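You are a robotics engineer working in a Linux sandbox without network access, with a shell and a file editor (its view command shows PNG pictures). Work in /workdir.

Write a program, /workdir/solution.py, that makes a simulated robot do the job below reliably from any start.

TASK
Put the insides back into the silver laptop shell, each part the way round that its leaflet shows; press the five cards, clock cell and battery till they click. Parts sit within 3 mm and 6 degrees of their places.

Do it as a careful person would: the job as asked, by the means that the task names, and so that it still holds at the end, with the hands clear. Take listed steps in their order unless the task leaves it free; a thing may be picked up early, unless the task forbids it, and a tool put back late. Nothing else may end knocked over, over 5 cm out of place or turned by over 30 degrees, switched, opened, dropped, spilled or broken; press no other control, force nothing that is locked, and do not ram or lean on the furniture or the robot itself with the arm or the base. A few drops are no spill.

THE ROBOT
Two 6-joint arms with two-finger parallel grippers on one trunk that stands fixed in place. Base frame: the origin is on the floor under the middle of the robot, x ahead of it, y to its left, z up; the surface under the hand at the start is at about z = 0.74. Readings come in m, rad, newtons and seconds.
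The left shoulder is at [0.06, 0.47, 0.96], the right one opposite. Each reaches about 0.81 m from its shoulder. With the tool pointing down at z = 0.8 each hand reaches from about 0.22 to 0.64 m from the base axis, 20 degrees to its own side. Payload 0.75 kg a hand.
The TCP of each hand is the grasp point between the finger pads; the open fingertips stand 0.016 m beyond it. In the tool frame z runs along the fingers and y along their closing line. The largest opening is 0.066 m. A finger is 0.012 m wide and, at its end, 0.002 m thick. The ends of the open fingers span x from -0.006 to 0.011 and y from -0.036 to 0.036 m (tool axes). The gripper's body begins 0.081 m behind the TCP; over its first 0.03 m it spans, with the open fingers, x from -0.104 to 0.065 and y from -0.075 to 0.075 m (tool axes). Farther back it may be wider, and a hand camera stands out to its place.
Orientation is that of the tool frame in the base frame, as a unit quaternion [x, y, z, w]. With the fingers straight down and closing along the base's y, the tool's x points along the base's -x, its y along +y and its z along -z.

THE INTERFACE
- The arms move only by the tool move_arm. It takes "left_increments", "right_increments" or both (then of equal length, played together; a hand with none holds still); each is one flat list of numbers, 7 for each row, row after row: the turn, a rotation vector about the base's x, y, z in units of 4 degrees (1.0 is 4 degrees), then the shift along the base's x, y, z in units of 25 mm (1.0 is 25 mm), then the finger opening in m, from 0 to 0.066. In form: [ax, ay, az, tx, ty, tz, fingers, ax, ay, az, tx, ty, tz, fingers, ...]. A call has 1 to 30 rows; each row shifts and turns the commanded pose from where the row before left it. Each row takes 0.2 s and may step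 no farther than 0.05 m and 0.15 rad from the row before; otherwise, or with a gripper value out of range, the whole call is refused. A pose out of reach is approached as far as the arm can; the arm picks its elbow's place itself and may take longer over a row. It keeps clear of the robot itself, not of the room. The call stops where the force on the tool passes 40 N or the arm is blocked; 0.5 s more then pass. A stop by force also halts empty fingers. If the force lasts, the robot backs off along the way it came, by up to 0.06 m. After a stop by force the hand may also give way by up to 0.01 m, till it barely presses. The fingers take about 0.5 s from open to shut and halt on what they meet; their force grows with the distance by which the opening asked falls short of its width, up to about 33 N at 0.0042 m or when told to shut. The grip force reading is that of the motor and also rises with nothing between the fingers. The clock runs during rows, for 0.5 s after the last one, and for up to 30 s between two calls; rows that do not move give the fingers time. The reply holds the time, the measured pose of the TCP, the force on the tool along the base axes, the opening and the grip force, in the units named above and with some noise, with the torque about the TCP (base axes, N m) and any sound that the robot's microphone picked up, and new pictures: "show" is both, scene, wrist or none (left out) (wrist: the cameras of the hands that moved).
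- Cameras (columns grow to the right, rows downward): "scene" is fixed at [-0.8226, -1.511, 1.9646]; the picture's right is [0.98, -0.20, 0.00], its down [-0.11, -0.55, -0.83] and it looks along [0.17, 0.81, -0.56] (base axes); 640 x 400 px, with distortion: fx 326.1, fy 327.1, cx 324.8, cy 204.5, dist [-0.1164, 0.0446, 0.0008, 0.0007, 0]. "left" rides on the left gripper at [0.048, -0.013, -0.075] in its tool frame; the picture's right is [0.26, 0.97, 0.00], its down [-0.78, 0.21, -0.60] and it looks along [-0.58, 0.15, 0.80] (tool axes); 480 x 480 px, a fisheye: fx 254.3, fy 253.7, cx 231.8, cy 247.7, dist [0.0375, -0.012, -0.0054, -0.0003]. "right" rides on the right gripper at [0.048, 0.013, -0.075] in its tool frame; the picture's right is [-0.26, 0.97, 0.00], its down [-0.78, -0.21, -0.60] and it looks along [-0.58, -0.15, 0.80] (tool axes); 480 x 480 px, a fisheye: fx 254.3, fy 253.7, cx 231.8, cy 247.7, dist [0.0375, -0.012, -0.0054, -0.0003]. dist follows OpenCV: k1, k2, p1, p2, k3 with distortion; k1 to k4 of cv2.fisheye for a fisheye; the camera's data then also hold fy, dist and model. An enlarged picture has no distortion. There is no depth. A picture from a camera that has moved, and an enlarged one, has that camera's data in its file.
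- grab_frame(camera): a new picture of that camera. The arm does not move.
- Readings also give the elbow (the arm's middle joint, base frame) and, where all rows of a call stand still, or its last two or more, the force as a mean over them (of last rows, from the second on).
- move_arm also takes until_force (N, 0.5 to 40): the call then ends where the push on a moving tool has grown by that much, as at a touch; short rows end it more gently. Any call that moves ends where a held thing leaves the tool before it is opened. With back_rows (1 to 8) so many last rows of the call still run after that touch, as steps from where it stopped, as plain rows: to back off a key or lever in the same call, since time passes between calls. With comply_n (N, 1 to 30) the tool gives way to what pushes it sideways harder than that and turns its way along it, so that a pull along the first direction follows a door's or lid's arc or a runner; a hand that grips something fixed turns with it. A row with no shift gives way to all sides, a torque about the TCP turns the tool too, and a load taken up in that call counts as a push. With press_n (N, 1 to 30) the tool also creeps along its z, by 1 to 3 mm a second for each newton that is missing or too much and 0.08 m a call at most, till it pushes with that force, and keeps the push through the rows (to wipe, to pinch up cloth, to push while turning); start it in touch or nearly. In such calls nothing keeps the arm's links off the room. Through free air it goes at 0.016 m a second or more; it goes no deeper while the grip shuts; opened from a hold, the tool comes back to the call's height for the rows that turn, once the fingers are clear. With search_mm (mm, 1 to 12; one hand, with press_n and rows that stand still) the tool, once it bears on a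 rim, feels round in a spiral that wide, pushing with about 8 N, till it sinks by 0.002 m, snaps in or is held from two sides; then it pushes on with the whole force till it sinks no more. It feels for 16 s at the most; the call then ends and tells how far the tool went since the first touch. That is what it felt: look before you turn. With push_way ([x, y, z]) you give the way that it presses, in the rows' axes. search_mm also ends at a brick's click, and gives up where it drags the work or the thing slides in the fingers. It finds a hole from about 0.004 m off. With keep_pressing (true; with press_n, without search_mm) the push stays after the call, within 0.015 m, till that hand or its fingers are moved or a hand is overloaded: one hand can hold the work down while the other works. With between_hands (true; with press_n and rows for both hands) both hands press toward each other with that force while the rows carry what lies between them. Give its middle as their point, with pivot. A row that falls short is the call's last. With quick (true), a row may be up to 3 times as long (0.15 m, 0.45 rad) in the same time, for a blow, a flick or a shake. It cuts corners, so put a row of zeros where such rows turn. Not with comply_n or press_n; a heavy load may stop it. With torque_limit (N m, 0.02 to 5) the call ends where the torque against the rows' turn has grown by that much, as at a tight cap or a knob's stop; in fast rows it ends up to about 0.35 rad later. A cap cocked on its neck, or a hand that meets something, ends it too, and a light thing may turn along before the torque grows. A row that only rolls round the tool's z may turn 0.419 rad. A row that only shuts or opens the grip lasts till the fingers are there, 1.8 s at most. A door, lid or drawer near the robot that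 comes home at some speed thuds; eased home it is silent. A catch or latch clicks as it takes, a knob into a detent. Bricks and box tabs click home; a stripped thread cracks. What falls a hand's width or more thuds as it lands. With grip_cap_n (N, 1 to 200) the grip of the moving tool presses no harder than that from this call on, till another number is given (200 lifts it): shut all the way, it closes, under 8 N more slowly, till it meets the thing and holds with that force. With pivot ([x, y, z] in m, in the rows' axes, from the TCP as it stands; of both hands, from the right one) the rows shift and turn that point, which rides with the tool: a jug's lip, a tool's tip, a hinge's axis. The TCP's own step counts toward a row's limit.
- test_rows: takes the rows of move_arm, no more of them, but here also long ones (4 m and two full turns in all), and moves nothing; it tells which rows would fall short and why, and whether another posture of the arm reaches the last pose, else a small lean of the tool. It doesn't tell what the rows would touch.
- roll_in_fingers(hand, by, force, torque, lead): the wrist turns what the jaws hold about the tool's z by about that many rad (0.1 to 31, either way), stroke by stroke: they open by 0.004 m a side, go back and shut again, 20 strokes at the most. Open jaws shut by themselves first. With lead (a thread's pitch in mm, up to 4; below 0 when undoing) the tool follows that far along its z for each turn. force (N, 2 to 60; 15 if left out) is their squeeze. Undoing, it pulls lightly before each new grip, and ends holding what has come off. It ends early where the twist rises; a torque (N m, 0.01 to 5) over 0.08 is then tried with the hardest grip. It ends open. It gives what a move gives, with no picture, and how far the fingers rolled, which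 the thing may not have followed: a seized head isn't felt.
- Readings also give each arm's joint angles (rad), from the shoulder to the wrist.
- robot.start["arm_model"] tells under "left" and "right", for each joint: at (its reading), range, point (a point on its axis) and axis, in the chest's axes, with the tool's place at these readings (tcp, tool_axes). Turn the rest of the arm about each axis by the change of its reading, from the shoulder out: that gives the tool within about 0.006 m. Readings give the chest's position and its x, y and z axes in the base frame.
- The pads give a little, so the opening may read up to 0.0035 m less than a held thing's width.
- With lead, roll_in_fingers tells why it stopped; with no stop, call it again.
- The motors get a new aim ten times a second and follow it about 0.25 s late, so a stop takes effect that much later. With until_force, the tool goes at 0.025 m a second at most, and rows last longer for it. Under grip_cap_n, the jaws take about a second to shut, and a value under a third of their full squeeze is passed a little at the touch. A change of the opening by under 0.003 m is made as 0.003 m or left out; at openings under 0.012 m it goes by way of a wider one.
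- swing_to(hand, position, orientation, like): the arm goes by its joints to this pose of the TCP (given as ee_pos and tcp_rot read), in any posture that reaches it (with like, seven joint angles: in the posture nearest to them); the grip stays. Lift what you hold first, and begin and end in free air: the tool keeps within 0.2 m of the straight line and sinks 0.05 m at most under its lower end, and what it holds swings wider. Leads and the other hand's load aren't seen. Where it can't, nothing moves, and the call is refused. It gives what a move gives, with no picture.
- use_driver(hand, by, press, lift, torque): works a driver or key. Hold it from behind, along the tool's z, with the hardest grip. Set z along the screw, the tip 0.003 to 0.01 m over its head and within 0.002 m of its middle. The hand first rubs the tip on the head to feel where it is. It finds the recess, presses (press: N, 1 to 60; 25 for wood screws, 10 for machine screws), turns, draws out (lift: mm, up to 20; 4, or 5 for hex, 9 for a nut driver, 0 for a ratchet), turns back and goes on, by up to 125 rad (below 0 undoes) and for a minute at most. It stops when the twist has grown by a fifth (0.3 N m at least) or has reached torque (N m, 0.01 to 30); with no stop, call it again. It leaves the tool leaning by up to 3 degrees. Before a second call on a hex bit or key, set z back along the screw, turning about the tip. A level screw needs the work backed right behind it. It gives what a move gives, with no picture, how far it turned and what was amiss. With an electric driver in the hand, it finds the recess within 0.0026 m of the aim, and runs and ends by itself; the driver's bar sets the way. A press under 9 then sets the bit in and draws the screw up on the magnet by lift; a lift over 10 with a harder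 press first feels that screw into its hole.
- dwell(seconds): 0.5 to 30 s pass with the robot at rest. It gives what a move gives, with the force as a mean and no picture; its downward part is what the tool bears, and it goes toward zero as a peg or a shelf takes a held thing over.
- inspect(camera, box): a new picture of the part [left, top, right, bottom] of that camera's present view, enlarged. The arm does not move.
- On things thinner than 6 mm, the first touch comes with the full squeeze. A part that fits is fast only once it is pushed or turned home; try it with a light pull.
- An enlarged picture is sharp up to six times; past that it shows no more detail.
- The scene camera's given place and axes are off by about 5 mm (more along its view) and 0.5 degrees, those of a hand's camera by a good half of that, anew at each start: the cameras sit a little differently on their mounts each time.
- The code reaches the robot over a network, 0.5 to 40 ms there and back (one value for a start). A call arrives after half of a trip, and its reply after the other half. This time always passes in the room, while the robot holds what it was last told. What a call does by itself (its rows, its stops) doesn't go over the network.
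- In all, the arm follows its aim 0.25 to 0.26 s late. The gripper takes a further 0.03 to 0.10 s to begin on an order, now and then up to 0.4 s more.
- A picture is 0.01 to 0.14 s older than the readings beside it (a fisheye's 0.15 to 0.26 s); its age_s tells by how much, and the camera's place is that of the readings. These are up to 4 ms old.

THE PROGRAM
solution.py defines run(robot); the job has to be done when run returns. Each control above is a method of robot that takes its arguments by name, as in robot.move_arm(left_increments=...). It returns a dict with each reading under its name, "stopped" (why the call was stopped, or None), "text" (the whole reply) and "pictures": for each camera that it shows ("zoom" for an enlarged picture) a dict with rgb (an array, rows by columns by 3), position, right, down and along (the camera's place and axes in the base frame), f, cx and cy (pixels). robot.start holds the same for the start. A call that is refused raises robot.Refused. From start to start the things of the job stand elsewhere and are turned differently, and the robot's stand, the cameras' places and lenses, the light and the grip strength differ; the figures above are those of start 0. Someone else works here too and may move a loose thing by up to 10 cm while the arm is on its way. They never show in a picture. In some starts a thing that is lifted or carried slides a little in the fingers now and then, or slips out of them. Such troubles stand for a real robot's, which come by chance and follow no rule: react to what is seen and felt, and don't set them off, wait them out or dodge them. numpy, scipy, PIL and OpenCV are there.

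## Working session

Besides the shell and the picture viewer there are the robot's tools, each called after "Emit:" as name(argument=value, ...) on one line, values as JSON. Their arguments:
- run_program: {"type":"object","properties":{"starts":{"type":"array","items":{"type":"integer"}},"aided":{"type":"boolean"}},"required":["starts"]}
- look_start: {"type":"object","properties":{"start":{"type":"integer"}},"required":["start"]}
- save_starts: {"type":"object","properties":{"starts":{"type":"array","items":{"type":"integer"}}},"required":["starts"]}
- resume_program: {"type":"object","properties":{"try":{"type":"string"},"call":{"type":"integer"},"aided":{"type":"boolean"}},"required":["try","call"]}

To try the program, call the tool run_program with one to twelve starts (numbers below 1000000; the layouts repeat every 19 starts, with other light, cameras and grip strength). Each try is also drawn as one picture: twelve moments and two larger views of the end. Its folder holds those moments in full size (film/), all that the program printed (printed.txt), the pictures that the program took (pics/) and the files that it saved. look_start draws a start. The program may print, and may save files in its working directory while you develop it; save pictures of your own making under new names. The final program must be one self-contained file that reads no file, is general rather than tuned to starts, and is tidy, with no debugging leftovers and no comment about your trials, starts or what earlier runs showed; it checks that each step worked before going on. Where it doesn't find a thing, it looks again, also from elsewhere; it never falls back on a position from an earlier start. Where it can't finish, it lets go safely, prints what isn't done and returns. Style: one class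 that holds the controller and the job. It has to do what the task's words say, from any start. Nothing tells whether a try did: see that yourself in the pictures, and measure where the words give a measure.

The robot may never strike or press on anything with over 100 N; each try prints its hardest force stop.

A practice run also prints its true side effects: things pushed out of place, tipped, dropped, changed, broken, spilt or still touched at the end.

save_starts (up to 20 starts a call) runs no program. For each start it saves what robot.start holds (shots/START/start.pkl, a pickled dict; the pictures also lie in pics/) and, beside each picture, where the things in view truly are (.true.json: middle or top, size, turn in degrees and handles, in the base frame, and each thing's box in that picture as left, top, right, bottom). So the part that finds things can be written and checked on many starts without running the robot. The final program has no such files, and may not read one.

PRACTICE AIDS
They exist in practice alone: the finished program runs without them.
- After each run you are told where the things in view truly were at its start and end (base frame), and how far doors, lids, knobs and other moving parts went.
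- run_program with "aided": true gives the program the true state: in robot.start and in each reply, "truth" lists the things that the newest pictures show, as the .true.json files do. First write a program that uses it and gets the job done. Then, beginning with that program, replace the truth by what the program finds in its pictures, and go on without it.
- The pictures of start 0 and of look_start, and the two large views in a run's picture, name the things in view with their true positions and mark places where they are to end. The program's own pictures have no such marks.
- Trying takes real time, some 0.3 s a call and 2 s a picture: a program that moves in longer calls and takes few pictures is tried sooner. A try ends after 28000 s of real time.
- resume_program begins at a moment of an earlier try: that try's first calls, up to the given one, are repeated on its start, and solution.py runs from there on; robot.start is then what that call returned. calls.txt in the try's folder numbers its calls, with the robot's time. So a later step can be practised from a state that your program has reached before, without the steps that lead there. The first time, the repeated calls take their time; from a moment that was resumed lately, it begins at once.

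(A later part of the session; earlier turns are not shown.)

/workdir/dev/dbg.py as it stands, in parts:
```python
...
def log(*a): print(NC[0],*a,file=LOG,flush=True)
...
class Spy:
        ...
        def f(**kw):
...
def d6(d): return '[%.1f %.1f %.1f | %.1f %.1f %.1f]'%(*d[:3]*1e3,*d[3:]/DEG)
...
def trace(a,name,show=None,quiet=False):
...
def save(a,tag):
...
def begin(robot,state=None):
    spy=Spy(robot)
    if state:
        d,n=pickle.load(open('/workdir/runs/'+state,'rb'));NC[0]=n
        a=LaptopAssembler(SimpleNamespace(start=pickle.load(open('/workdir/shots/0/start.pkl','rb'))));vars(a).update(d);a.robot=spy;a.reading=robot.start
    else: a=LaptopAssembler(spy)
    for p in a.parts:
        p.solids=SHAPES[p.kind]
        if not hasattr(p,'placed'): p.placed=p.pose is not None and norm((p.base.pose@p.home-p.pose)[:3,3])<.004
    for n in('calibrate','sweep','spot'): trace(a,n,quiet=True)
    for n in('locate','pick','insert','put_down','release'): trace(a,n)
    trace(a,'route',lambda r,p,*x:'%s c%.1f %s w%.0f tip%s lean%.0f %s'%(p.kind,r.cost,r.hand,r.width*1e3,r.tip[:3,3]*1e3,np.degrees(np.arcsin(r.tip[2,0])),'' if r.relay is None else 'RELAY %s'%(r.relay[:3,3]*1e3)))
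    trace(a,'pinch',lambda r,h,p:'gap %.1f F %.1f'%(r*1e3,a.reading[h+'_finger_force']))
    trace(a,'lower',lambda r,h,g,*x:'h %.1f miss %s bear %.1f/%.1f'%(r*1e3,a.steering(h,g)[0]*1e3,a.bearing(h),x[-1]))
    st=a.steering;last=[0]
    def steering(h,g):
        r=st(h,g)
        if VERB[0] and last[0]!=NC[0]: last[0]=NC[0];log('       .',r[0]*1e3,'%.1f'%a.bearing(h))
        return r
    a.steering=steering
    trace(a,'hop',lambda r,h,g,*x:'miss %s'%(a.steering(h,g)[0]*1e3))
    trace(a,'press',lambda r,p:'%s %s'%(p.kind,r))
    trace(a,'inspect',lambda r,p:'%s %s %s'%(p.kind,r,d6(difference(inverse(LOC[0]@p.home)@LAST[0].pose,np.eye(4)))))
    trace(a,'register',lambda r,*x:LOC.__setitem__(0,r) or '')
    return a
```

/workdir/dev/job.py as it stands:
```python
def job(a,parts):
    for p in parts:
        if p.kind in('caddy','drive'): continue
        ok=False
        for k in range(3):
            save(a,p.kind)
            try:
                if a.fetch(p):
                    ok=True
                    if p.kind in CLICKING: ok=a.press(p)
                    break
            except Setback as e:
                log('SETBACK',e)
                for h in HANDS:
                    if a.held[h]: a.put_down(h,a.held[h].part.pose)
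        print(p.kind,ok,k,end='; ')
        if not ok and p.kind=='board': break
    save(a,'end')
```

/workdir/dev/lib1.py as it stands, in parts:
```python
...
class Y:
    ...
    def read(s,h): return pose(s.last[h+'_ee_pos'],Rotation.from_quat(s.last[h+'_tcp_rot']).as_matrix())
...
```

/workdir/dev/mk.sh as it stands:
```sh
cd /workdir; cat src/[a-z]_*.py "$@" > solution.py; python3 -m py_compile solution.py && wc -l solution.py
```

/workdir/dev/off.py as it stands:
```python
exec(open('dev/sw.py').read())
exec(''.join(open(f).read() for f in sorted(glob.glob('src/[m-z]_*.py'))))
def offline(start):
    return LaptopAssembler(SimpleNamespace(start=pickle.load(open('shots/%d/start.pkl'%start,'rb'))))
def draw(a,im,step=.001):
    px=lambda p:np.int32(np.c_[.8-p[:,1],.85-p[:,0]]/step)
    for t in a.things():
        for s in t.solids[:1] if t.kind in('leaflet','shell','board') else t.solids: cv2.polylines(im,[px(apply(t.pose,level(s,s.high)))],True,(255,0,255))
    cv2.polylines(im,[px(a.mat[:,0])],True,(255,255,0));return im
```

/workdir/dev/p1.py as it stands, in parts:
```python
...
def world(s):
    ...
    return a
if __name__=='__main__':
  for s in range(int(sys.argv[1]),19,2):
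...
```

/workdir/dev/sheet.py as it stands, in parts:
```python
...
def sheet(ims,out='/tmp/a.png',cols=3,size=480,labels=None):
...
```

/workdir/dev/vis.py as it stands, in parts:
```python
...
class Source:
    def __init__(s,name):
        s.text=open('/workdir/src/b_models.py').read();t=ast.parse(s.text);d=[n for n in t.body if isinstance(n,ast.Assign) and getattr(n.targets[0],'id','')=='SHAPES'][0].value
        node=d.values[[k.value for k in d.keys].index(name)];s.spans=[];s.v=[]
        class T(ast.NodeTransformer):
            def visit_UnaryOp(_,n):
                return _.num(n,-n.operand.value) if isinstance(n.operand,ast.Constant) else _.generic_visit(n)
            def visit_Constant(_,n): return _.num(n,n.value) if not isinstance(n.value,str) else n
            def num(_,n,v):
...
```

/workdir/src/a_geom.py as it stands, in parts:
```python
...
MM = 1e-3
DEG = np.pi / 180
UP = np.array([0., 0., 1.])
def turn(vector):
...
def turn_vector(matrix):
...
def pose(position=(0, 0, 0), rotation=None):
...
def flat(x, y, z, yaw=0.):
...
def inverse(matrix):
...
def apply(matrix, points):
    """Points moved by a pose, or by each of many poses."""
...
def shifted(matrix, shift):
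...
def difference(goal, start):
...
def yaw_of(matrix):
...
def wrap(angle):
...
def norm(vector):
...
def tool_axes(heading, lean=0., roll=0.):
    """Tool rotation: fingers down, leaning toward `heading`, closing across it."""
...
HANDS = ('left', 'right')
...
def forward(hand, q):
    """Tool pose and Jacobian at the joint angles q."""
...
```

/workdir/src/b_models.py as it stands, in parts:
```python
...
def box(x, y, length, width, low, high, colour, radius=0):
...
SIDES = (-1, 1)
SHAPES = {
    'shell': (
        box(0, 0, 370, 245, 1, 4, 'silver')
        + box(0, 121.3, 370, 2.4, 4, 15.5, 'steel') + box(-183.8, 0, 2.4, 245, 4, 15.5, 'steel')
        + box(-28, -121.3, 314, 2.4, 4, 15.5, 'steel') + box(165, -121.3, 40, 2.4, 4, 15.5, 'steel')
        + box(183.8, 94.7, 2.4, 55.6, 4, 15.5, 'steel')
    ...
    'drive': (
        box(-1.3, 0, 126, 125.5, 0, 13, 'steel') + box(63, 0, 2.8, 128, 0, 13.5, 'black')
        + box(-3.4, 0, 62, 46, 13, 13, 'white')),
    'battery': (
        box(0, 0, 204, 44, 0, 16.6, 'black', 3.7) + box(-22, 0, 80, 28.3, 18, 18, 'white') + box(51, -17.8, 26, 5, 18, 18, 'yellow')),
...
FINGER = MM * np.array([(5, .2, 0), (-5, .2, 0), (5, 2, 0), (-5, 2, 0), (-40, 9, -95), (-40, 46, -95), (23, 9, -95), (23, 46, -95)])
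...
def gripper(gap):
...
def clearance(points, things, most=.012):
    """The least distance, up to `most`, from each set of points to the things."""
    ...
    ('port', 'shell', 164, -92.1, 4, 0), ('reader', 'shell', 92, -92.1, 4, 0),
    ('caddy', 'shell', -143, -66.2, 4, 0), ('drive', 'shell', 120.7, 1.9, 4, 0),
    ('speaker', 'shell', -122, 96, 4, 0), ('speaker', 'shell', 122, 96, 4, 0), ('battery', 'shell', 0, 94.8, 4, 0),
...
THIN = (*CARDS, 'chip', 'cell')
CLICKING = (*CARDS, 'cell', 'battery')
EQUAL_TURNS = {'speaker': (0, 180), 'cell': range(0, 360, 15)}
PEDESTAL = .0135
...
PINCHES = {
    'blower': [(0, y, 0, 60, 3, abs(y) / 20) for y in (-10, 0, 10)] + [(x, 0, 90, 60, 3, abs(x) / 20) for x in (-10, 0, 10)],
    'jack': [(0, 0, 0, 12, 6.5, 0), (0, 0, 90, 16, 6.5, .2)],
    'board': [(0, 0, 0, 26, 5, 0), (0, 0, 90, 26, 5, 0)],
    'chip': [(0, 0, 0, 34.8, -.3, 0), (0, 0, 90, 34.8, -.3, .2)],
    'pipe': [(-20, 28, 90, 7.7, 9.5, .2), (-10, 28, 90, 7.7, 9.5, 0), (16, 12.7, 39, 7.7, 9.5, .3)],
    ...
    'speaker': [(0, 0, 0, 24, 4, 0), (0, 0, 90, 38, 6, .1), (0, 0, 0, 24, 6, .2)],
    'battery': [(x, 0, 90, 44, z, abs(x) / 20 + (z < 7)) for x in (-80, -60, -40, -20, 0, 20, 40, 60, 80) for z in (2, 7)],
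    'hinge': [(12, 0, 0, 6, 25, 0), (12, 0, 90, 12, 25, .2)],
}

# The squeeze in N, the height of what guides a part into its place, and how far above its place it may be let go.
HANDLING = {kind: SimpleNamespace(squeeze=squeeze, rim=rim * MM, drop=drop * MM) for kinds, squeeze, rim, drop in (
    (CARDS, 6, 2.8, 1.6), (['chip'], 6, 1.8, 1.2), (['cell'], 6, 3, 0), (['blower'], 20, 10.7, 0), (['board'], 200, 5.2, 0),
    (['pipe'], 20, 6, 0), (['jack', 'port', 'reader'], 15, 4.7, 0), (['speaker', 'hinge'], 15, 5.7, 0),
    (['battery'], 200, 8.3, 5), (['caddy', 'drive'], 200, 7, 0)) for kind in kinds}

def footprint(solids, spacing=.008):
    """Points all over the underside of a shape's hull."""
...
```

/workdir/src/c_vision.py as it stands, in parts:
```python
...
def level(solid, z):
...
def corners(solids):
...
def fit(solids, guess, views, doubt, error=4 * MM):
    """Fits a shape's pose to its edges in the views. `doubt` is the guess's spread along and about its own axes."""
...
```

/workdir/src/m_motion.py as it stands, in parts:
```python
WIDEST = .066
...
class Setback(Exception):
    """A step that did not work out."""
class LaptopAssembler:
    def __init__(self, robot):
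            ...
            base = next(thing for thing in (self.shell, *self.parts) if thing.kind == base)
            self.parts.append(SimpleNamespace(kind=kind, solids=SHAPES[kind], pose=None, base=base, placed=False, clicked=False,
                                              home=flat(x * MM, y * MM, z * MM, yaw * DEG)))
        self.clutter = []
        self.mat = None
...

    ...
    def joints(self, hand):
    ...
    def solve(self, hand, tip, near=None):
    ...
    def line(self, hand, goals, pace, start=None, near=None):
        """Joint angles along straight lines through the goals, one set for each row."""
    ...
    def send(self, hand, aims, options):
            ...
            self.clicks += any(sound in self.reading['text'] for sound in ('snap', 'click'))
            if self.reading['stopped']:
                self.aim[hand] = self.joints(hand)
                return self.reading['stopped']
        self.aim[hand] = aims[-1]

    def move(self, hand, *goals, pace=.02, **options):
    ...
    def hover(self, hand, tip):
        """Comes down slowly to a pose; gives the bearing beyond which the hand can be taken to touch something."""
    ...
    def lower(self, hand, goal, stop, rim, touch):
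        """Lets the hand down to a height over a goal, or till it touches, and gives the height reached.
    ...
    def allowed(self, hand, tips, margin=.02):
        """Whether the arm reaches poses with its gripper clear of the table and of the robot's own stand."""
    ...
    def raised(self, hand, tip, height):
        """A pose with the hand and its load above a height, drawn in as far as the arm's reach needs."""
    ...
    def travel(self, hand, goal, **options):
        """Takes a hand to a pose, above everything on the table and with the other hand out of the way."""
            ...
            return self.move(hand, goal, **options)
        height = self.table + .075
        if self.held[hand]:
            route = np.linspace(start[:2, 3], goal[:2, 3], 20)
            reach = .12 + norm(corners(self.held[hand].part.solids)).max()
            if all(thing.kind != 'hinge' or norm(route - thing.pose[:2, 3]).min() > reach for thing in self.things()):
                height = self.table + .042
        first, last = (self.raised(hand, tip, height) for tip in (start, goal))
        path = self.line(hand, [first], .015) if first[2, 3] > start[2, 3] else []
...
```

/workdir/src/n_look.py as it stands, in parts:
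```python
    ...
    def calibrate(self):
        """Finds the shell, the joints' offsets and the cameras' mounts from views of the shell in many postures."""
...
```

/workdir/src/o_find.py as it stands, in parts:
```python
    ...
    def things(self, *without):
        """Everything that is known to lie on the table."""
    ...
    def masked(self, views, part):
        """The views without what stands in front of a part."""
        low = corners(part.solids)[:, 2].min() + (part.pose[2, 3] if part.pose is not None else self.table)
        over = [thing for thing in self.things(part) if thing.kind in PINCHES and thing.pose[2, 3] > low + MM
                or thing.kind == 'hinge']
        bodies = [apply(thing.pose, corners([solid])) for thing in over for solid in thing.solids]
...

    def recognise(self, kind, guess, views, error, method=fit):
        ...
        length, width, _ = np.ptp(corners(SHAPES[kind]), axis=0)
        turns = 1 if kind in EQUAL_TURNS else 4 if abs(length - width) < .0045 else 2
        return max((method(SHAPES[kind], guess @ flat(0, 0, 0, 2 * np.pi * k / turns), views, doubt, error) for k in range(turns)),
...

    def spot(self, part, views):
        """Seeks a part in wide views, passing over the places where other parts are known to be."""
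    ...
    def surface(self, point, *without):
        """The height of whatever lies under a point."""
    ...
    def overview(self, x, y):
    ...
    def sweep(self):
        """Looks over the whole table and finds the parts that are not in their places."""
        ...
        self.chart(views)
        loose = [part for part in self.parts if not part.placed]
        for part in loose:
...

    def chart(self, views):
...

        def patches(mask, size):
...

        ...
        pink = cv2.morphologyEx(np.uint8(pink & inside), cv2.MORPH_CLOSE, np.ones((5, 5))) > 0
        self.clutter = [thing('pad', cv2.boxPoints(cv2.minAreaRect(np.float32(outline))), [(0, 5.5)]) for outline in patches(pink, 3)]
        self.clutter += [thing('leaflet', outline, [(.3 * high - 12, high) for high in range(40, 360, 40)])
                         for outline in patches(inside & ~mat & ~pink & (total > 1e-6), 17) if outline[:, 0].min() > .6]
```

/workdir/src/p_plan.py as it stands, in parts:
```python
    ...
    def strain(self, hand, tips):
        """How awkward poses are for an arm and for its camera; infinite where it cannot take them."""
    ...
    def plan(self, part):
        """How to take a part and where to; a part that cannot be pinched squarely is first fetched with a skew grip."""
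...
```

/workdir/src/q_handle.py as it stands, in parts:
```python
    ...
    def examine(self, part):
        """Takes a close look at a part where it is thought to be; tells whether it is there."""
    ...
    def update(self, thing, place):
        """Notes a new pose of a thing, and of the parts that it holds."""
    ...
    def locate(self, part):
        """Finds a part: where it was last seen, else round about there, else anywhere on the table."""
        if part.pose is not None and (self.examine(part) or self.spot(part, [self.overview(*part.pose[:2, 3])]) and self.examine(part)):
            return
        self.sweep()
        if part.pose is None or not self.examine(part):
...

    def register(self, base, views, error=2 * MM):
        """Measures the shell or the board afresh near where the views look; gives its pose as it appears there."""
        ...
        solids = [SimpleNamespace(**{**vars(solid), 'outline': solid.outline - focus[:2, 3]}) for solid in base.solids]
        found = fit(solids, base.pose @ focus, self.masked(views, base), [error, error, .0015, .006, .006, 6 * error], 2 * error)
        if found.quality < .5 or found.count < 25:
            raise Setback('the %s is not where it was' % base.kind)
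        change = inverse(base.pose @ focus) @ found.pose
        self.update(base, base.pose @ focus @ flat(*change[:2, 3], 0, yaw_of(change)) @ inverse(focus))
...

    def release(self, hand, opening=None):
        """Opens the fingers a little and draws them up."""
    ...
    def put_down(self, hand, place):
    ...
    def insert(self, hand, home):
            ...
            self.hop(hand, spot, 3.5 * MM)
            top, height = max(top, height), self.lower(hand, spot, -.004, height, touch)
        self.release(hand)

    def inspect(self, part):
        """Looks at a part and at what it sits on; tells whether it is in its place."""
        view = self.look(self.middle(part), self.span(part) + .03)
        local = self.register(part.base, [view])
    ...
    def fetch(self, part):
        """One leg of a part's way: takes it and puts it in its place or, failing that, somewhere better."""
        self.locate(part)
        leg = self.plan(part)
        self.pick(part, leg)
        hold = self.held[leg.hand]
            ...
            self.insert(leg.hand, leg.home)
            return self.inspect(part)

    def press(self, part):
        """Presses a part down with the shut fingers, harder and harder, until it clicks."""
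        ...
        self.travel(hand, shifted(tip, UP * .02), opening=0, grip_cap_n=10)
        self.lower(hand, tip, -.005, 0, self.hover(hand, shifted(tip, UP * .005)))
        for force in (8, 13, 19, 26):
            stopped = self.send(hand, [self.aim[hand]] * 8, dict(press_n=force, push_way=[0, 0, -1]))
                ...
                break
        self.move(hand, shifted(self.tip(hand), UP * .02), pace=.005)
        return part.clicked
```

View /tmp/a.png

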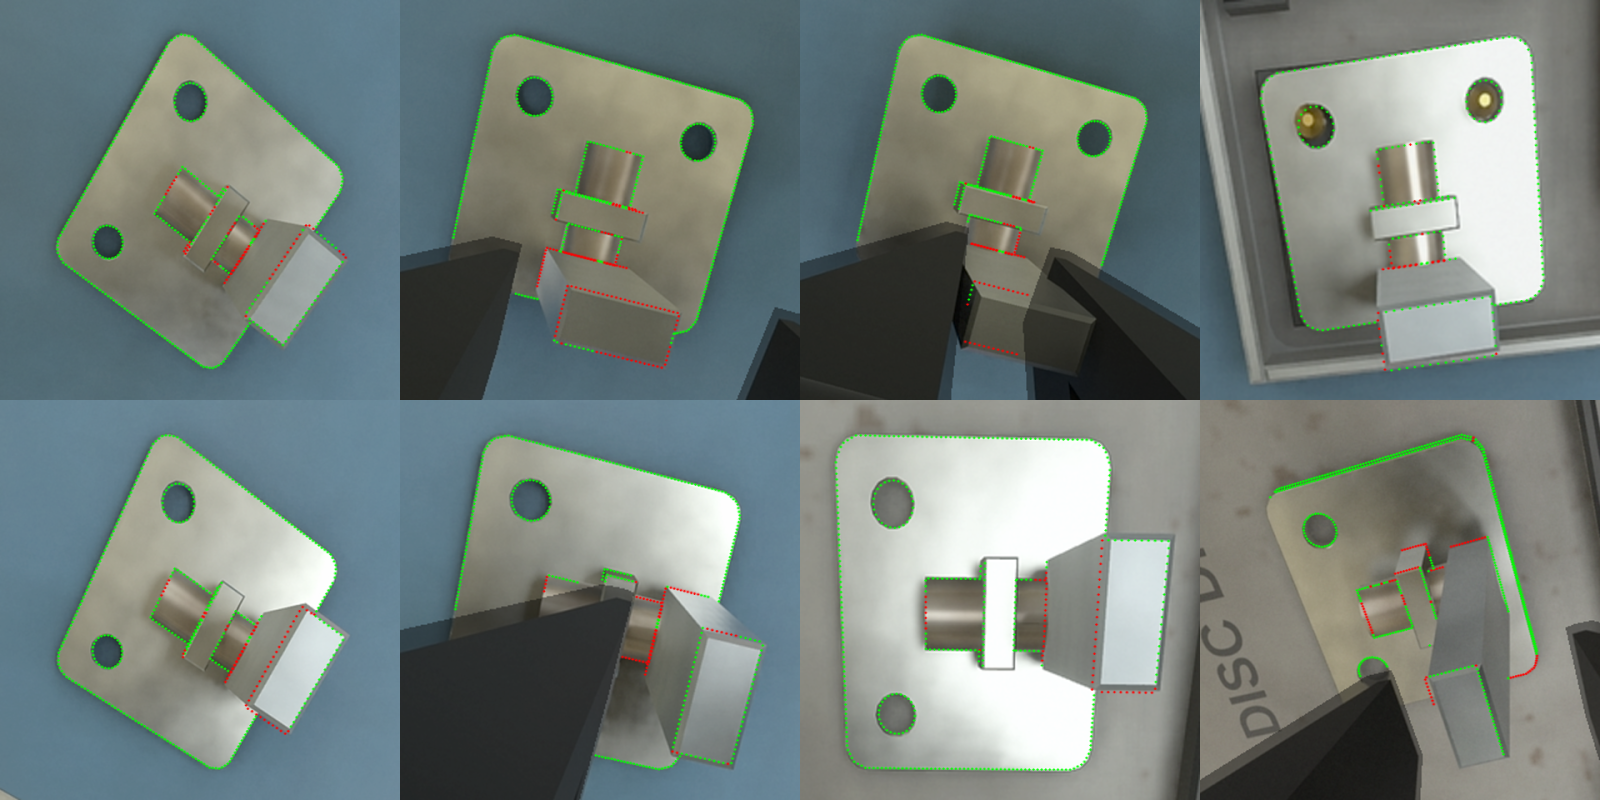

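```bash
cd /workdir; python3 - <<'E'
def sub(p,*pairs):
    s=open(p).read()
    for a,b in zip(pairs[::2],pairs[1::2]):
        assert a in s,(p,a)
        s=s.replace(a,b)
    open(p,'w').write(s)
sub('src/b_models.py',
"""        box(-1.3, 0, 126, 125.5, 0, 13, 'steel') + box(63, 0, 2.8, 128, 0, 13.5, 'black')
        + box(-3.4, 0, 62, 46, 13, 13, 'white')),
""","""        box(1.3, 0, 126, 125.5, 0, 13, 'steel') + box(-63, 0, 2.8, 128, 0, 13.5, 'black') + box(3.4, 0, 62, 46, 13, 13, 'white')),
    'upright caddy': box(0, 0, 9.4, 100, 0, 70, 'black'),
    'upright drive': box(0, 0, 13, 125.5, 0, 126, 'steel') + box(0, 0, 13.5, 128, 126, 128.7, 'black'),
""",
"('drive', 'shell', 120.7, 1.9, 4, 0)","('drive', 'shell', 120.7, 1.9, 4, 180)",
"EQUAL_TURNS = {","UNDER = {**dict.fromkeys(THIN, ['board']), 'pipe': ['blower', 'chip']}\nEQUAL_TURNS = {",
"(z < 7)) for x in (-80, -60, -40, -20, 0, 20, 40, 60, 80) for z in (2, 7)]","(z < 7)) for x in range(-80, 81, 20) for z in (2, 9.5)]",
"(12, 0, 90, 12, 25, .2)],\n","(12, 0, 90, 12, 25, .2)],\n    'upright caddy': [(0, 0, 0, 9.4, 48, 0)],\n    'upright drive': [(0, 0, 0, 13, 104, 0)],\n",
"(['cell'], 6, 3, 0)","(['cell'], 6, 3, 1.3)",
"(['battery'], 200, 8.3, 5), (['caddy', 'drive'], 200, 7, 0))","(['battery'], 200, 8.3, 4.5), (['upright caddy'], 200, 5.5, 0), (['upright drive'], 200, 7.2, 0))",
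)
open('src/b_models.py','a').write('''

# The caddy and the drive are wider than the fingers open. Each is pushed till its foot, its +x end, meets the shell, is tipped up
# there, taken by its faces, set on its foot at a slant some way short of its place, lowered, and nudged home.
PLATES = {'caddy': MM * np.array([70, 100, 9.4]), 'drive': MM * np.array([128.7, 127, 13.2])}
SHORT = {'caddy': .0065, 'drive': .026}
SLANT = 45 * DEG


def tipped(kind, angle):
    """A plate tipped up about the lower edge of its foot."""
    foot = flat(PLATES[kind][0] / 2, 0, 0)
    return foot @ pose(rotation=turn([0, angle, 0])) @ inverse(foot)


def upright(kind):
    """The frame of a plate's upright shape in its own."""
    return pose(PLATES[kind] * (.5, 0, .5), turn([0, -np.pi / 2, 0]))


def halves(kind, side):
    """Half a plate's length and width when it is pushed toward one of its four sides, and the opening to push it with."""
    length, width = PLATES[kind][side % 2] / 2, PLATES[kind][1 - side % 2] / 2
    return length, width, np.minimum(2 * width - .018, .066)


@cache
def pushers(kind, heights):
    """Poses of fingertips that push along x on a plate's edge at x = 0, some mm above its underside, and their costs."""
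    tips, costs = [], []
    for height, heading, lean in product(heights, (0, np.pi), range(-24, 49, 12)):
        axes = tool_axes(heading, lean * DEG)
        points = np.linspace(FINGER[[0, 1]], FINGER[[6, 4]], 200).reshape(-1, 3) @ axes.T
        z = height * MM - points[:, 2].min()
        tips.append(pose((-points[points[:, 2] + z < PLATES[kind][2], 0].max(), 0, z), axes))
        costs.append(((lean * np.cos(heading) - 12) / 30) ** 2 + (height - heights[0]) / 2)
    return np.array(tips), np.array(costs)


def lever_point(kind, angle, height):
    """Where a point on a plate's rear end gets to when the plate is tipped up with its foot against a stop."""
    length, _, thickness = PLATES[kind]
    return apply(tipped(kind, angle), (-length / 2, 0, height)) - (thickness * np.sin(angle), 0, 0)


@cache
def levers(kind, step):
    """Ways for the open fingers to tip a plate up by the pad of one of them, the tool rolling along for part of the way."""
    paths, costs = [], []
    for side, lean, follow in product(SIDES, (0, 15, 30, -15), (50, 40, 30)):
        paths.append([])
        for angle in np.radians(np.arange(0, 91, step)):
            axes = turn([0, min(angle, follow * DEG) - 14 * DEG, 0]) @ tool_axes(side * np.pi / 2, lean * DEG)
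            point = lever_point(kind, angle, .003 + .005 * abs(np.sin(lean * DEG)))
            paths[-1].append(pose(point - side * axes[:, 1] * .033, axes))
        costs.append(abs(lean) / 20 + (50 - follow) / 10)
    return np.array(paths), np.array(costs)


def twist(starts, ends):
    """The steady motion between places (x + i y, yaw) in the plane: the way in the mover's own axes, and the turn."""
    angle = wrap((ends - starts)[..., 1].real)
    return (ends - starts)[..., 0] * np.exp(-1j * (starts[..., 1] + angle / 2)) / np.sinc(angle / 2 / np.pi), angle


def glide(start, way, angle, shares):
    """The positions and headings, as complex numbers, at shares of a steady motion."""
    way, angle = way[..., None] * shares, angle[..., None] * shares
    return start[0] + way * np.exp(1j * (start[1] + angle / 2)) * np.sinc(angle / 2 / np.pi), np.exp(1j * (start[1] + angle))


def level_poses(positions, headings, z):
    matrices = np.tile(flat(0, 0, z), (len(positions), 1, 1))
    for column, values in ((0, headings), (1, 1j * headings), (3, positions)):
        matrices[:, 0, column], matrices[:, 1, column] = values.real, values.imag
    return matrices


def thrust(kind, way, angle):
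    """How to push a plate through steady motions: toward which side, where across it, and how near that comes to slipping."""
    side = np.rint(np.angle(way) / np.pi * 2).astype(int) % 4
    way = way / 1j ** side + 1e-9
    length, width, gap = halves(kind, side)
    across = -(GYRATION * (length ** 2 + width ** 2) * angle + length * way.imag) / way.real
    play = width - gap / 2 - .007
    return side, np.clip(across, -play, play), np.maximum(np.abs(way.imag / way.real) / .5, np.abs(across) / (width - .012))


GYRATION = .6
''')
sub('src/m_motion.py',
"""            if self.reading['stopped']:
                self.aim[hand] = self.joints(hand)
""","""            if self.reading['stopped']:
                self.aim[hand] = self.joints(hand)
                if self.held[hand] and 'left the tool' in self.reading['stopped']:
                    self.lose(hand)
""",
"""        height = self.table + .075
        if self.held[hand]:
            route = np.linspace(start[:2, 3], goal[:2, 3], 20)
            reach = .12 + norm(corners(self.held[hand].part.solids)).max()
            if all(thing.kind != 'hinge' or norm(route - thing.pose[:2, 3]).min() > reach for thing in self.things()):
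                height = self.table + .042
""","""        route, hold = np.linspace(start[:2, 3], goal[:2, 3], 20), self.held[hand]
        reach = .12 + (norm(corners(hold.part.solids)).max() if hold else .08)
        height = max([self.table + (.042 if hold else .075)] + [
            apply(thing.pose, corners(thing.solids))[:, 2].max() + .018 for thing in self.things(*self.clutter)
            if norm(route - thing.pose[:2, 3]).min() < reach])
""",
"placed=False, clicked=False,\n","placed=False, clicked=False,\n                                              trouble='what it lies on is not in place', lying=None,\n")
sub('src/q_handle.py',
"""    def release(self""","""    def lose(self, hand):
        hold, self.held[hand] = self.held[hand], None
        place = self.tip(hand) @ hold.place
        hold.part.pose = flat(*place[:2, 3], self.surface(place[:3, 3], hold.part), yaw_of(place))
        raise Setback('it slipped out of the fingers')

    def release(self""",
"""            top, height = max(top, height), self.lower(hand, spot, -.004, height, touch)
        self.release(hand)
""","""            top, height = max(top, height), self.lower(hand, spot, -.004, height, touch)
        if part.lying:
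            self.lay_down(hand)
        else:
            self.release(hand)
""",
"""        self.locate(part)
        leg = self.plan(part)
""","""        leg = self.plan(part)
""",
"            return self.inspect(part)\n","            self.inspect(part)\n",
"""        self.lower(hand, tip, -.005, 0, self.hover(hand, shifted(tip, UP * .005)))
""","""        self.hover(hand, shifted(tip, UP * .003))
""",
"""        self.move(hand, shifted(self.tip(hand), UP * .02), pace=.005)
        return part.clicked
""","""        self.move(hand, shifted(self.tip(hand), UP * .02), pace=.005)
        if not part.clicked:
            self.inspect(part)
            raise Setback('it did not click')
""",
"""        if part.pose is not None and (self.examine(part) or self.spot(part, [self.overview(*part.pose[:2, 3])]) and self.examine(part)):
            return
""","""        if part.pose is not None and self.examine(part):
            return
        if part.lying:
            self.flatten(part, part.lying.pose)
        if part.pose is not None and self.spot(part, [self.overview(*part.pose[:2, 3])]) and self.examine(part):
            return
""",
"""        found = fit(solids, base.pose @ focus, self.masked(views, base), [error, error, .0015, .006, .006, 6 * error], 2 * error)
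        if found.quality < .5 or found.count < 25:
            raise Setback('the %s is not where it was' % base.kind)
""","""        for error in (2 * MM, 8 * MM):
            found = fit(solids, base.pose @ focus, self.masked(views, base), [error, error, .0015, .006, .006, 6 * error], 2 * error)
            if found.quality > .5 and found.count > 25:
                break
        else:
            raise Setback('the %s is not where it was' % base.kind)
""","def register(self, base, views, error=2 * MM):","def register(self, base, views):")
sub('src/o_find.py',"if thing.kind in PINCHES and thing.pose[2, 3] > low + MM\n                or thing.kind == 'hinge']","if thing.pose[2, 3] > low + MM or thing.kind == 'hinge']",
"turns = 1 if kind in EQUAL_TURNS else","turns = 1 if kind in EQUAL_TURNS or 'upright' in kind else",
"loose = [part for part in self.parts if not part.placed]","loose = [part for part in self.parts if not part.placed and not part.lying]",
"""        self.clutter = [thing('pad', cv2.boxPoints(cv2.minAreaRect(np.float32(outline))), [(0, 5.5)]) for outline in patches(pink, 3)]
""","""        high = PEDESTAL / MM if all(part.placed for part in self.parts if part.kind in THIN) else 5.5
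        self.clutter = [thing('pad', cv2.boxPoints(cv2.minAreaRect(np.float32(outline))), [(0, high)]) for outline in patches(pink, 3)]
""")
E
cat > src/r_plates.py <<'E'

    # The caddy and the drive.

    def easiest(self, part, paths, costs, gap, margin):
        """Out of some paths for the fingertips, the easiest that an arm can follow without touching other things."""
        totals = []
        for hand in HANDS:
            smooth = np.abs(np.diff(self.solve(hand, paths), axis=1)).max((1, 2)) < 1.2
            totals.append(np.where(smooth, self.strain(hand, paths).mean(1) + costs, np.inf))
        for index in np.argsort(totals, axis=None)[:np.isfinite(totals).sum()]:
            hand, choice = divmod(index, len(paths))
            if clearance(apply(paths[choice], gripper(gap)), self.things(part), margin).min() >= margin:
                return SimpleNamespace(hand=HANDS[hand], choice=choice, path=paths[choice], cost=totals[hand][choice], gap=gap)

    def floor_plan(self, part):
        """A function that tells how far points x + i y lie from other things, and one that tells how far from the mat's edge."""
        step, maps = .002, np.zeros((2, 900, 900), np.uint8)
        for thing in self.things(part):
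            for solid in thing.solids:
                cv2.fillConvexPoly(maps[0], np.int32(np.rint((apply(thing.pose, level(solid, 0))[:, :2] + (0, .9)) / step)), 1)
        cv2.fillConvexPoly(maps[1], np.int32((self.mat + (0, .9)) / step), 1)
        maps = [cv2.distanceTransform(mask, cv2.DIST_L2, 5) * step for mask in (1 - maps[0], maps[1])]
        return [lambda points, image=image: image[tuple(np.clip(np.rint(np.array([points.imag + .9, points.real]) / step), 0, 899).astype(int))]
                for image in maps]

    def berths(self, part):
        """Poses along the shell's rim where a plate can be tipped up, each with the easiest way to do that."""
        (length, _, _), (paths, costs), found = PLATES[part.kind], levers(part.kind, 15), []
        for side, (out, along) in enumerate([(.185, .1225), (.1225, .185)] * 2):
            for across in np.arange(.025 - along, along - .025, .012):
                place = self.shell.pose @ flat(0, 0, 0, side * np.pi / 2) @ flat(-out - length / 2, across, 0)
                if clearance(apply(place, footprint(part.solids))[None], self.things(part, self.shell))[0] > .004:
                    way = self.easiest(part, place @ np.concatenate([flat(-.006, 0, 0) @ paths[:, :1], paths], 1), costs, WIDEST, 1.5 * MM)
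                    if way:
                        way.place, way.cost = place, way.cost + 4 * max(0, abs(across) + .06 - along) / .06
                        found.append(way)
        return found

    def next_push(self, part, berths):
        """The first of the fewest steady pushes that take a plate to a berth, from a search over places scattered on the mat."""
        def coded(place):
            return complex(*place[:2, 3]), yaw_of(place)

        room, inland = self.floor_plan(part)
        outline = np.concatenate([np.linspace(a, b, 8, endpoint=False) for a, b in pairwise(
            np.array([(1, 1), (-1, 1), (-1, -1), (1, -1), (1, 1)]) * PLATES[part.kind][:2] / 2 @ (1, 1j))])
        start, goals = np.array([coded(part.pose)]), np.array([coded(berth.place) for berth in berths])
        random = np.random.default_rng(0).random((3, 90000))
        nodes = np.c_[.15 + .55 * random[0] + 1.4j * (random[1] - .5), 2 * np.pi * random[2]]
        edge = .3 * PLATES[part.kind][0]
        nodes = nodes[(room(nodes[:, :1] + np.exp(1j * nodes[:, 1:]) * outline).min(1) > .007) & (inland(nodes[:, 0]) > edge)]
        detour = np.abs(nodes[:, 0] - start[0, 0]) + np.abs(nodes[:, :1] - goals[:, 0]).min(1)
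        nodes = np.vstack([start, goals, nodes[np.argsort(detour * random[0, :len(nodes)] ** .3)[:2000]]])

        tips, tip_costs = pushers(part.kind, (4.5,))
        able = np.array([np.concatenate([self.allowed(hand, level_poses(nodes[:, 0], np.exp(1j * nodes[:, 1]) * 1j ** side, self.table)[:, None]
                                                      @ flat(-halves(part.kind, side)[0], 0, 0) @ tips, .1) for hand in HANDS], 1)
                         for side in range(4)])
        costs, firsts = np.r_[0, np.full(len(nodes) - 1, np.inf)], [None] * len(nodes)
        waiting, ends = np.ones(len(nodes), bool), np.array([berth.cost / 3 for berth in berths])
        while np.min(costs[waiting], initial=np.inf) < (costs[1:len(goals) + 1] + ends).min() - 1:
            here = np.argmin(np.where(waiting, costs, np.inf))
            waiting[here] = False
            way, angle = twist(nodes[here], nodes)
            side, across, slip = thrust(part.kind, way, angle)
            total = costs[here] + 1 + 3 * np.abs(way) + .5 * slip ** 2
            near = np.flatnonzero((slip < 1) & (np.abs(way) < .2) & (total < costs))
            near = near[(able[side[near], here] & able[side[near], near]).any(1)]
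            positions, headings = glide(nodes[here], way[near], angle[near], np.linspace(0, 1, 11))
            length, _, gap = halves(part.kind, side[near, None])
            behind = (1j * (across[near, None] + gap / 2 * np.array(SIDES)) - length - .008) * 1j ** side[near, None]
            rooms = room(positions[..., None] + headings[..., None] * outline).min(2)
            free = ((rooms >= np.minimum(np.linspace(rooms[:, 0], rooms[:, -1], 11).T - .002, .005)).all(1) & (rooms[:, 1:-2] > 0).all(1)
                    & (room(positions[..., None] + headings[..., None] * behind[:, None]).min((1, 2)) > .012)
                    & (inland(positions) >= np.minimum(inland(positions[:, :1]), .9 * edge)).all(1))
            for index in near[free]:
                costs[index], firsts[index] = total[index], firsts[here] or (way[index], angle[index], side[index], across[index])
        first = firsts[1 + np.argmin(costs[1:len(goals) + 1] + ends)]
        if not first:
            raise Setback('there is no room to push it to the shell')
        way, angle, side, across = first
        positions, headings = glide(start[0], way, angle, np.linspace(0, 1, int(abs(way) / .012) + 2))
        return side, level_poses(positions, headings * 1j ** side, self.table) @ flat(0, across, 0)

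    def shove(self, part, side, places, heights):
        """Pushes a plate toward a side with both fingertips; `places` are its poses on the way, turned to that side."""
        (length, _, gap), (tips, costs) = halves(part.kind, side), pushers(part.kind, heights)
        places = np.array([places[0] @ flat(-.005, 0, 0), *places]) @ flat(-length, 0, 0)
        way = self.easiest(part, places @ tips[:, None], costs, gap, .6 * MM)
        if not way:
            raise Setback('the fingers have no room to push it')
        hand, first = way.hand, way.path[0]
        self.travel(hand, shifted(first, UP * .025), opening=gap, grip_cap_n=200)
        touch = self.hover(hand, shifted(first, UP * .012))
        if self.lower(hand, first, 0, -1, touch) > 3 * MM:
            self.withdraw(hand)
            raise Setback('the fingers met something beside it')
        path = self.line(hand, way.path[1:], .005)
        self.play(hand, path, push=.7 * np.array([forward(hand, q)[0][:3, 3] for q in path[1:] + path[-1:]]) * 0, free=False)
        self.withdraw(hand, -.004 * places[-1, :3, 0])

    def withdraw(self, hand, back=(0, 0, 0)):
        tip = shifted(self.tip(hand), back)
        self.move(hand, shifted(tip, UP * .004), self.raised(hand, tip, tip[2, 3] + .03), pace=.006)

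    def stand_up(self, part, berth):
        """Presses a plate against the shell with one finger's pad and tips it up on to its foot."""
        hand, ahead = berth.hand, berth.place[:3, 0]
        path = berth.place @ levers(part.kind, 2)[0][berth.choice]
        offset = (part.pose - berth.place)[:3, 3] * (1, 1, 0)
        path = flat(*(offset - ahead * (offset @ ahead))) @ path
        first = shifted(path[0], ahead * (offset @ ahead - .006))
        self.travel(hand, shifted(first, UP * .025), opening=WIDEST, grip_cap_n=200)
        self.lower(hand, first, 0, -1, self.hover(hand, shifted(first, UP * .012)))
        self.move(hand, path[0], pace=.003, push=2 * ahead, free=False, wait=2)
        miss = (self.tip(hand) - path[0])[:3, 3]
        if abs(miss @ ahead) > .007:
            self.withdraw(hand, -.004 * ahead)
            raise Setback('it does not lie against the shell')
        angles = np.radians(np.arange(2, 91, 2))[:, None]
        along, onward = ahead * np.cos(angles) - UP * np.sin(angles), ahead * np.sin(angles) + UP * np.cos(angles)
        push = along * np.interp(angles, np.radians([0, 60, 80, 90]), [3.5, 6, 5, 2]) + onward * np.cos(angles)
        self.play(hand, [self.solve(hand, shifted(tip, miss * (1, 1, 0))) for tip in path[1:]], push=push, free=False, wait=2)
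        self.move(hand, shifted(self.tip(hand), UP * .012), pace=.002)
        self.withdraw(hand)
        kind, lying = part.kind, flat(*offset) @ berth.place
        part.lying = SimpleNamespace(kind=kind, solids=part.solids, home=part.home, pose=lying)
        part.kind = 'upright ' + kind
        part.solids = SHAPES[part.kind]
        part.home = part.home @ flat(-SHORT[kind], 0, 0) @ tipped(kind, SLANT) @ upright(kind)
        part.pose = shifted(lying, -ahead * (offset @ ahead + PLATES[kind][2])) @ tipped(kind, np.pi / 2) @ upright(kind)

    def flatten(self, part, place):
        vars(part).update(vars(part.lying), pose=place, lying=None)

    def lay_down(self, hand):
        """With a plate's foot on the ground, lets its other end down on the lower finger and draws that out from under it."""
        hold, tip, gap = self.held[hand], self.tip(hand), .05
        part, kind = hold.part, hold.part.lying.kind
        place = tip @ hold.place @ inverse(upright(kind)) @ inverse(tipped(kind, SLANT))
        place = flat(*place[:2, 3], self.table + .004, yaw_of(place)) @ flat(min(SHORT[kind], .006), 0, 0)
        paths, costs = [], []
        for side, lean, last in product(SIDES, (0, 15, -15, 30), np.arange(2, 22, 1.5)):
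            axes = turn([0, SLANT - np.pi / 2, 0]) @ tool_axes(side * np.pi / 2, lean * DEG)
            under = turn([0, SLANT, 0]) @ (.013, 0, gap / 2)
            way = [pose(apply(tipped(kind, angle), (-PLATES[kind][0] / 2, 0, 0)) + under, axes) for angle in np.radians(np.linspace(26, last, 5))]
            paths.append(place @ np.array(way + [shifted(way[-1], (-out, 0, 0)) for out in (.008, .016, .024)]))
            costs.append(last / 3 + 4 * norm(turn_vector(paths[-1][0, :3, :3] @ tip[:3, :3].T)))
        costs = np.where(np.isfinite(self.strain(hand, np.array(paths)).sum(1)), costs, np.inf)
        room = [cost if np.isinf(cost) else cost + 5e3 * (.0015 - clearance(apply(path, gripper(gap)), self.things(), .0015).min())
                for cost, path in zip(costs, paths)]
        self.held[hand] = None
        self.flatten(part, place)
        self.play(hand, [], opening=gap, wait=3, grip_cap_n=200)
        self.move(hand, *paths[np.argmin(room)], pace=.004)
        self.withdraw(hand)

    def nudge(self, part):
        """Pushes a plate that lies on or near its place toward it, from the side where it stands out most."""
        home, best = part.base.pose @ part.home, []
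        for side in range(4):
            frame, (length, width, _) = flat(0, 0, 0, side * np.pi / 2), halves(part.kind, side)
            rear = apply(inverse(home @ frame) @ part.pose @ frame, [(-length, -width, 0), (-length, width, 0)])
            out, across, height = -length - rear[:, 0].min(), rear[:, 1].mean(), max(0, rear[:, 2].mean())
            best.append((min(out, .003) + height / 2, side, [home @ frame @ flat(x, across, height) for x in np.linspace(-out, .002, 5)]))
        self.shove(part, *max(best)[1:], (3, 4, 5, 6, 7, 8))

    def coax(self, part):
        """One step for a plate that lies flat."""
        if np.all(np.abs(apply(inverse(self.shell.pose), part.pose[:3, 3])[:2]) < (.185, .1225)):
            self.nudge(part)
            self.inspect(part)
            return
        berths = self.berths(part)
        if not berths:
            raise Setback('there is no room at the shell to tip it up')
        for berth in berths:
            miss = inverse(berth.place) @ part.pose
            if miss[0, 3] > -.015 and abs(miss[1, 3]) < .007 and abs(yaw_of(miss)) < 6 * DEG and berth.cost < min(b.cost for b in berths) + 3:
                return self.stand_up(part, berth)
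        self.shove(part, *self.next_push(part, berths), (4.5, 7))
E
cat > src/z_job.py <<'E'

    # The job.

    def done(self, part):
        return part.placed and (part.clicked or part.kind not in CLICKING)

    def let_go(self):
        """Puts down whatever is held, where it was taken from, and lifts the hands."""
        for hand in HANDS:
            try:
                if self.held[hand]:
                    self.put_down(hand, self.held[hand].part.pose)
                elif self.tip(hand)[2, 3] < self.table + .04:
                    self.withdraw(hand)
            except (Setback, self.robot.Refused):
                if self.held[hand]:
                    self.release(hand)

    def work_on(self, part):
        """Goes on with one part until it is done or has had too many setbacks."""
        setbacks = 0
        for _ in range(24 if part.kind in PLATES else 8):
            try:
                if part.placed:
                    self.press(part)
                else:
                    part.trouble = 'it would not go into its place'
                    self.locate(part)
                    (self.coax if part.kind in PLATES else self.fetch)(part)
            except (Setback, self.robot.Refused) as trouble:
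                part.trouble, setbacks = str(trouble), setbacks + 1
                self.let_go()
            if self.done(part) or setbacks > 2:
                return

    def assemble(self):
        self.calibrate()
        for _ in range(3):
            self.sweep()
            for part in self.parts:
                if not self.done(part) and all(other.placed for other in self.parts if other.kind in UNDER.get(part.kind, [])):
                    if part.kind == 'caddy':
                        self.sweep()
                    self.work_on(part)
            if all(map(self.done, self.parts)):
                break
E
cat > dev/pl1.py <<'E'
exec(open('dev/p1.py').read().split("if __name__")[0])
def show(a,p,seq):
    im=np.full((700,1600,3),255,np.uint8);draw(a,im);px=lambda q:np.int32(np.c_[.8-q[:,1],.85-q[:,0]]/.001)
    for k,P in enumerate(seq):
        cv2.polylines(im,[px(apply(P,level(p.solids[0],0)))],True,(0,0,0),1);c=px(apply(P,[(0,0,0),(.03,0,0)]));cv2.arrowedLine(im,tuple(c[0]),tuple(c[1]),(255,0,0),2);cv2.putText(im,str(k),tuple(c[0]),0,.7,(0,0,255),2)
    return im
ims=[]
for s in map(int,sys.argv[1:]):
    a=world(s);o='%2d'%s;t=time.process_time()
    x,y=a.shell.pose[:2,3];e={0:.175,1:.235,2:.15,4:.165,5:.19,6:.205,7:.21,8:.17}.get(s,.17);a.mat[:,0,0]=np.maximum(a.mat[:,0,0],x-e)
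    a.clutter[0].solids[0].high=.0135 if a.clutter else 0
    a.clutter.append(SimpleNamespace(kind='pad',solids=box(0,0,85,170,0,13.5,'pink'),pose=flat(x+.16,y+.345,.74)))
    for p in a.parts:
        if p.kind in PLATES and p.pose is not None:
            if p.kind=='drive': p.pose=p.pose@flat(0,0,0,np.pi)
            seq=[p.pose];a.stand_up=lambda p,b:seq.append(None)
            def shove(p,side,places,heights):
                (length, _, gap), (tips, costs) = halves(p.kind, side), pushers(p.kind, heights)
                pl = np.array([places[0] @ flat(-.005, 0, 0), *places]) @ flat(-length, 0, 0)
                if not a.easiest(p, pl @ tips[:, None], costs, gap, .6 * MM): raise Setback('no fingers')
                p.pose=places[-1]@inverse(places[0])@p.pose;seq.append(p.pose)
            a.shove=shove;b=a.berths(p);o+=' | %s berths %d min %.1f'%(p.kind,len(b),min([x.cost for x in b]+[99]))
            try:
                while seq[-1] is not None and len(seq)<12: a.coax(p)
                o+=' pushes %d'%(len(seq)-2)
            except Setback as e: o+=' FAIL@%d %s'%(len(seq)-1,e)
            im=show(a,p,[q for q in seq if q is not None]);ims.append(cv2.resize(im[:,100:900] if p.kind=='caddy' else im[:,700:1500],None,fx=.5,fy=.5,interpolation=cv2.INTER_AREA))
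        if p.kind not in('speaker','hinge','battery'): p.pose=p.base.pose@p.home;p.placed=True
    print(o,'%.0fs'%(time.process_time()-t),flush=True)
sheet(ims,cols=4,size=400)
E
nproc; timeout 550 python3 dev/pl1.py 3 5 7 9
```

```text
2
 3 | caddy berths 22 min 0.2 pushes 2 | drive berths 19 min 0.3 pushes 1 8s
 5 | caddy berths 19 min 0.2 pushes 2 | drive berths 16 min 0.3 FAIL@1 no fingers 7s
 7 | caddy berths 22 min 0.3 pushes 2 | drive berths 16 min 0.3 FAIL@1 no fingers 6s
 9 | caddy berths 18 min 0.3 pushes 2 | drive berths 25 min 0.3 pushes 1 5s
```

View /tmp/a.png

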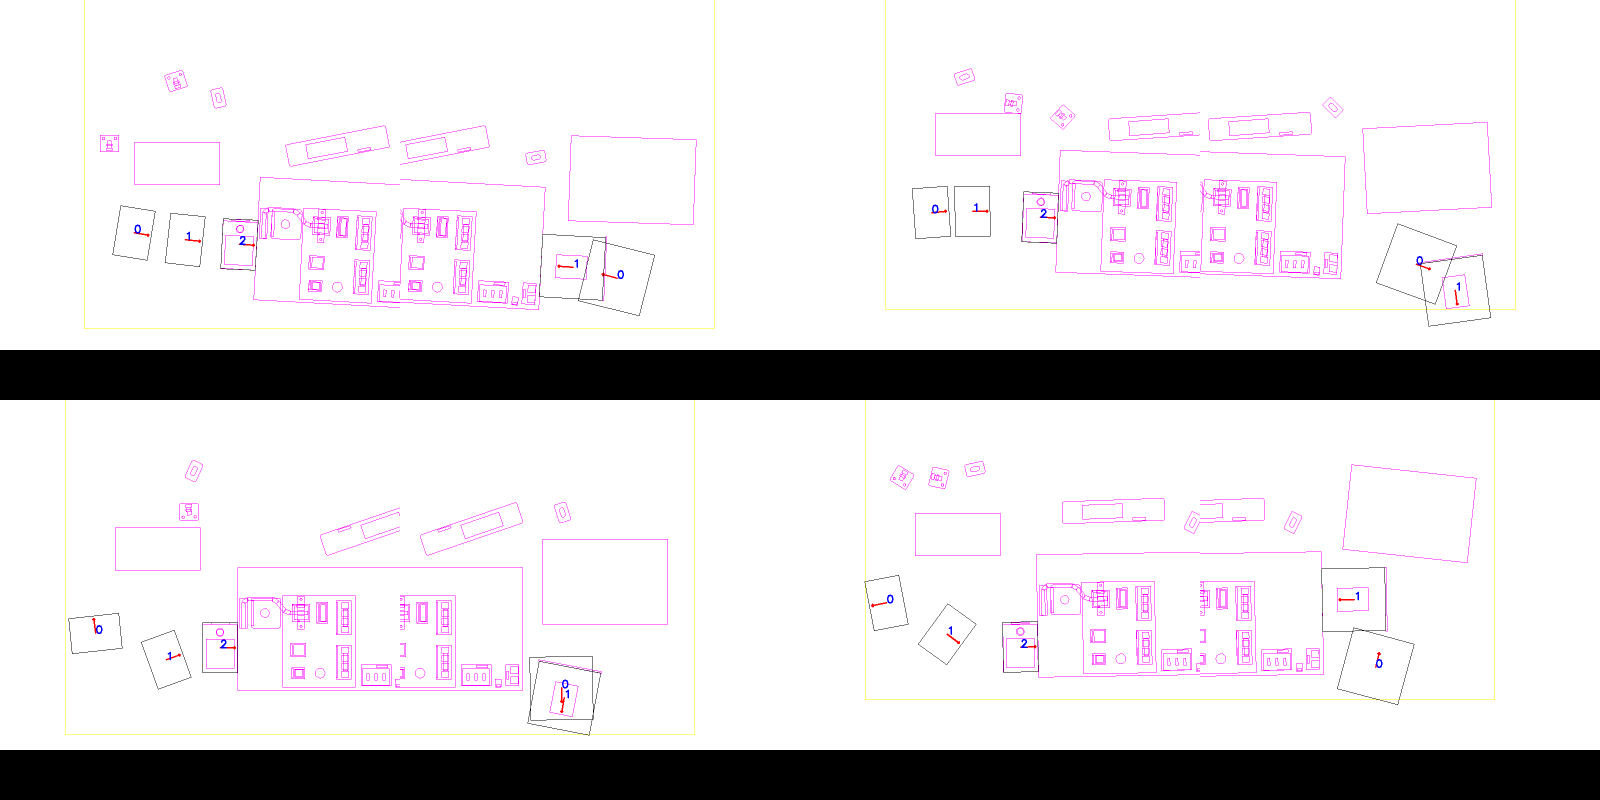

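```bash
cd /workdir; python3 - <<'E'
exec(open('/dev/stdin').read()) if 0 else 0
open('dev/sub.py','w').write('''def sub(p,*pairs):
    s=open(p).read()
    for a,b in zip(pairs[::2],pairs[1::2]):
        assert a in s,(p,a)
        s=s.replace(a,b)
    open(p,'w').write(s)
''')
exec(open('dev/sub.py').read())
sub('src/r_plates.py',"""        path = self.line(hand, way.path[1:], .005)
        self.play(hand, path, push=.7 * np.array([forward(hand, q)[0][:3, 3] for q in path[1:] + path[-1:]]) * 0, free=False)
""","""        self.move(hand, *way.path[1:], pace=.007, push=.7 * places[len(places) // 2, :3, 0], free=False)
""")
sub('dev/dbg.py',"""    for p in a.parts:
        p.solids=SHAPES[p.kind]
        if not hasattr(p,'placed'): p.placed=p.pose is not None and norm((p.base.pose@p.home-p.pose)[:3,3])<.004
""","""    for p in a.parts: p.solids=SHAPES[p.kind]
""",
"for n in('locate','pick','insert','put_down','release'): trace(a,n)",
"""for n in('pick','insert','put_down','stand_up','lay_down','nudge'): trace(a,n)
    lo=a.locate
    def locate(p):
        save(a,p.kind);QUIET[0]+=p.kind not in('hinge','upright caddy','upright drive')
        try: lo(p)
        except Setback as e: log('  SETBACK in locate',e);raise
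        finally: QUIET[0]=0
        log('  at',d6(difference(p.pose,flat(0,0,.74))),*[(t['centre'],t['yaw'],t['tilt']) for t in spy.truth if p.kind.split()[-1] in t['name']])
    a.locate=locate
    trace(a,'next_push',lambda r,p,b:'side %d to %s'%(r[0],d6(difference(r[1][-1]@inverse(r[1][0])@p.pose,flat(0,0,.74)))))
    ea=a.easiest
    def shove(p,side,places,h,f=a.shove):
        try: f(p,side,places,h)
        except Setback as e: log('  SETBACK in shove',e);raise
        log('  shoved',side,'%.1f'%(norm((places[-1]-places[0])[:3,3])*1e3))
    a.shove=shove
    lg=a.let_go
    a.let_go=lambda:(log('LETGO',traceback.format_exc().strip().split('\\n')[-1][:200]),lg())""",
"lambda r,p:'%s %s'%(p.kind,r))\n    trace(a,'inspect'","lambda r,p:'%s %s'%(p.kind,p.clicked))\n    trace(a,'inspect'")
open('dev/job.py','w').write('''def report(a):
    save(a,'end');print('t=%.0f'%a.reading['clock'],'NOT DONE:',[(p.kind,p.trouble) for p in a.parts if not a.done(p)])
def job(a,parts):
    for p in parts:
        if p.kind=='caddy' and FRESH[0]: a.sweep()
        if not a.done(p): a.work_on(p)
    report(a)
FRESH=[1]
''')
sub('src/r_plates.py',"self.shove(part, *self.next_push(part, berths), (4.5, 7))","""self.shove(part, *self.next_push(part, berths), (4.5, 7))""",
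"""        self.withdraw(hand, -.004 * places[-1, :3, 0])
""","""        self.withdraw(hand, -.004 * places[-1, :3, 0])
        self.update(part, change @ part.pose)
""","""        places = np.array([places[0] @ flat(-.005""","""        change = places[-1] @ inverse(places[0])
        places = np.array([places[0] @ flat(-.005""")
E
cat > dev/full1.py <<'E'
def run(robot):
    a=begin(robot);a.calibrate();a.sweep();job(a,a.parts)
E
bash dev/mk.sh dev/dbg.py dev/job.py dev/full1.py
```

```text
1698 solution.py
```

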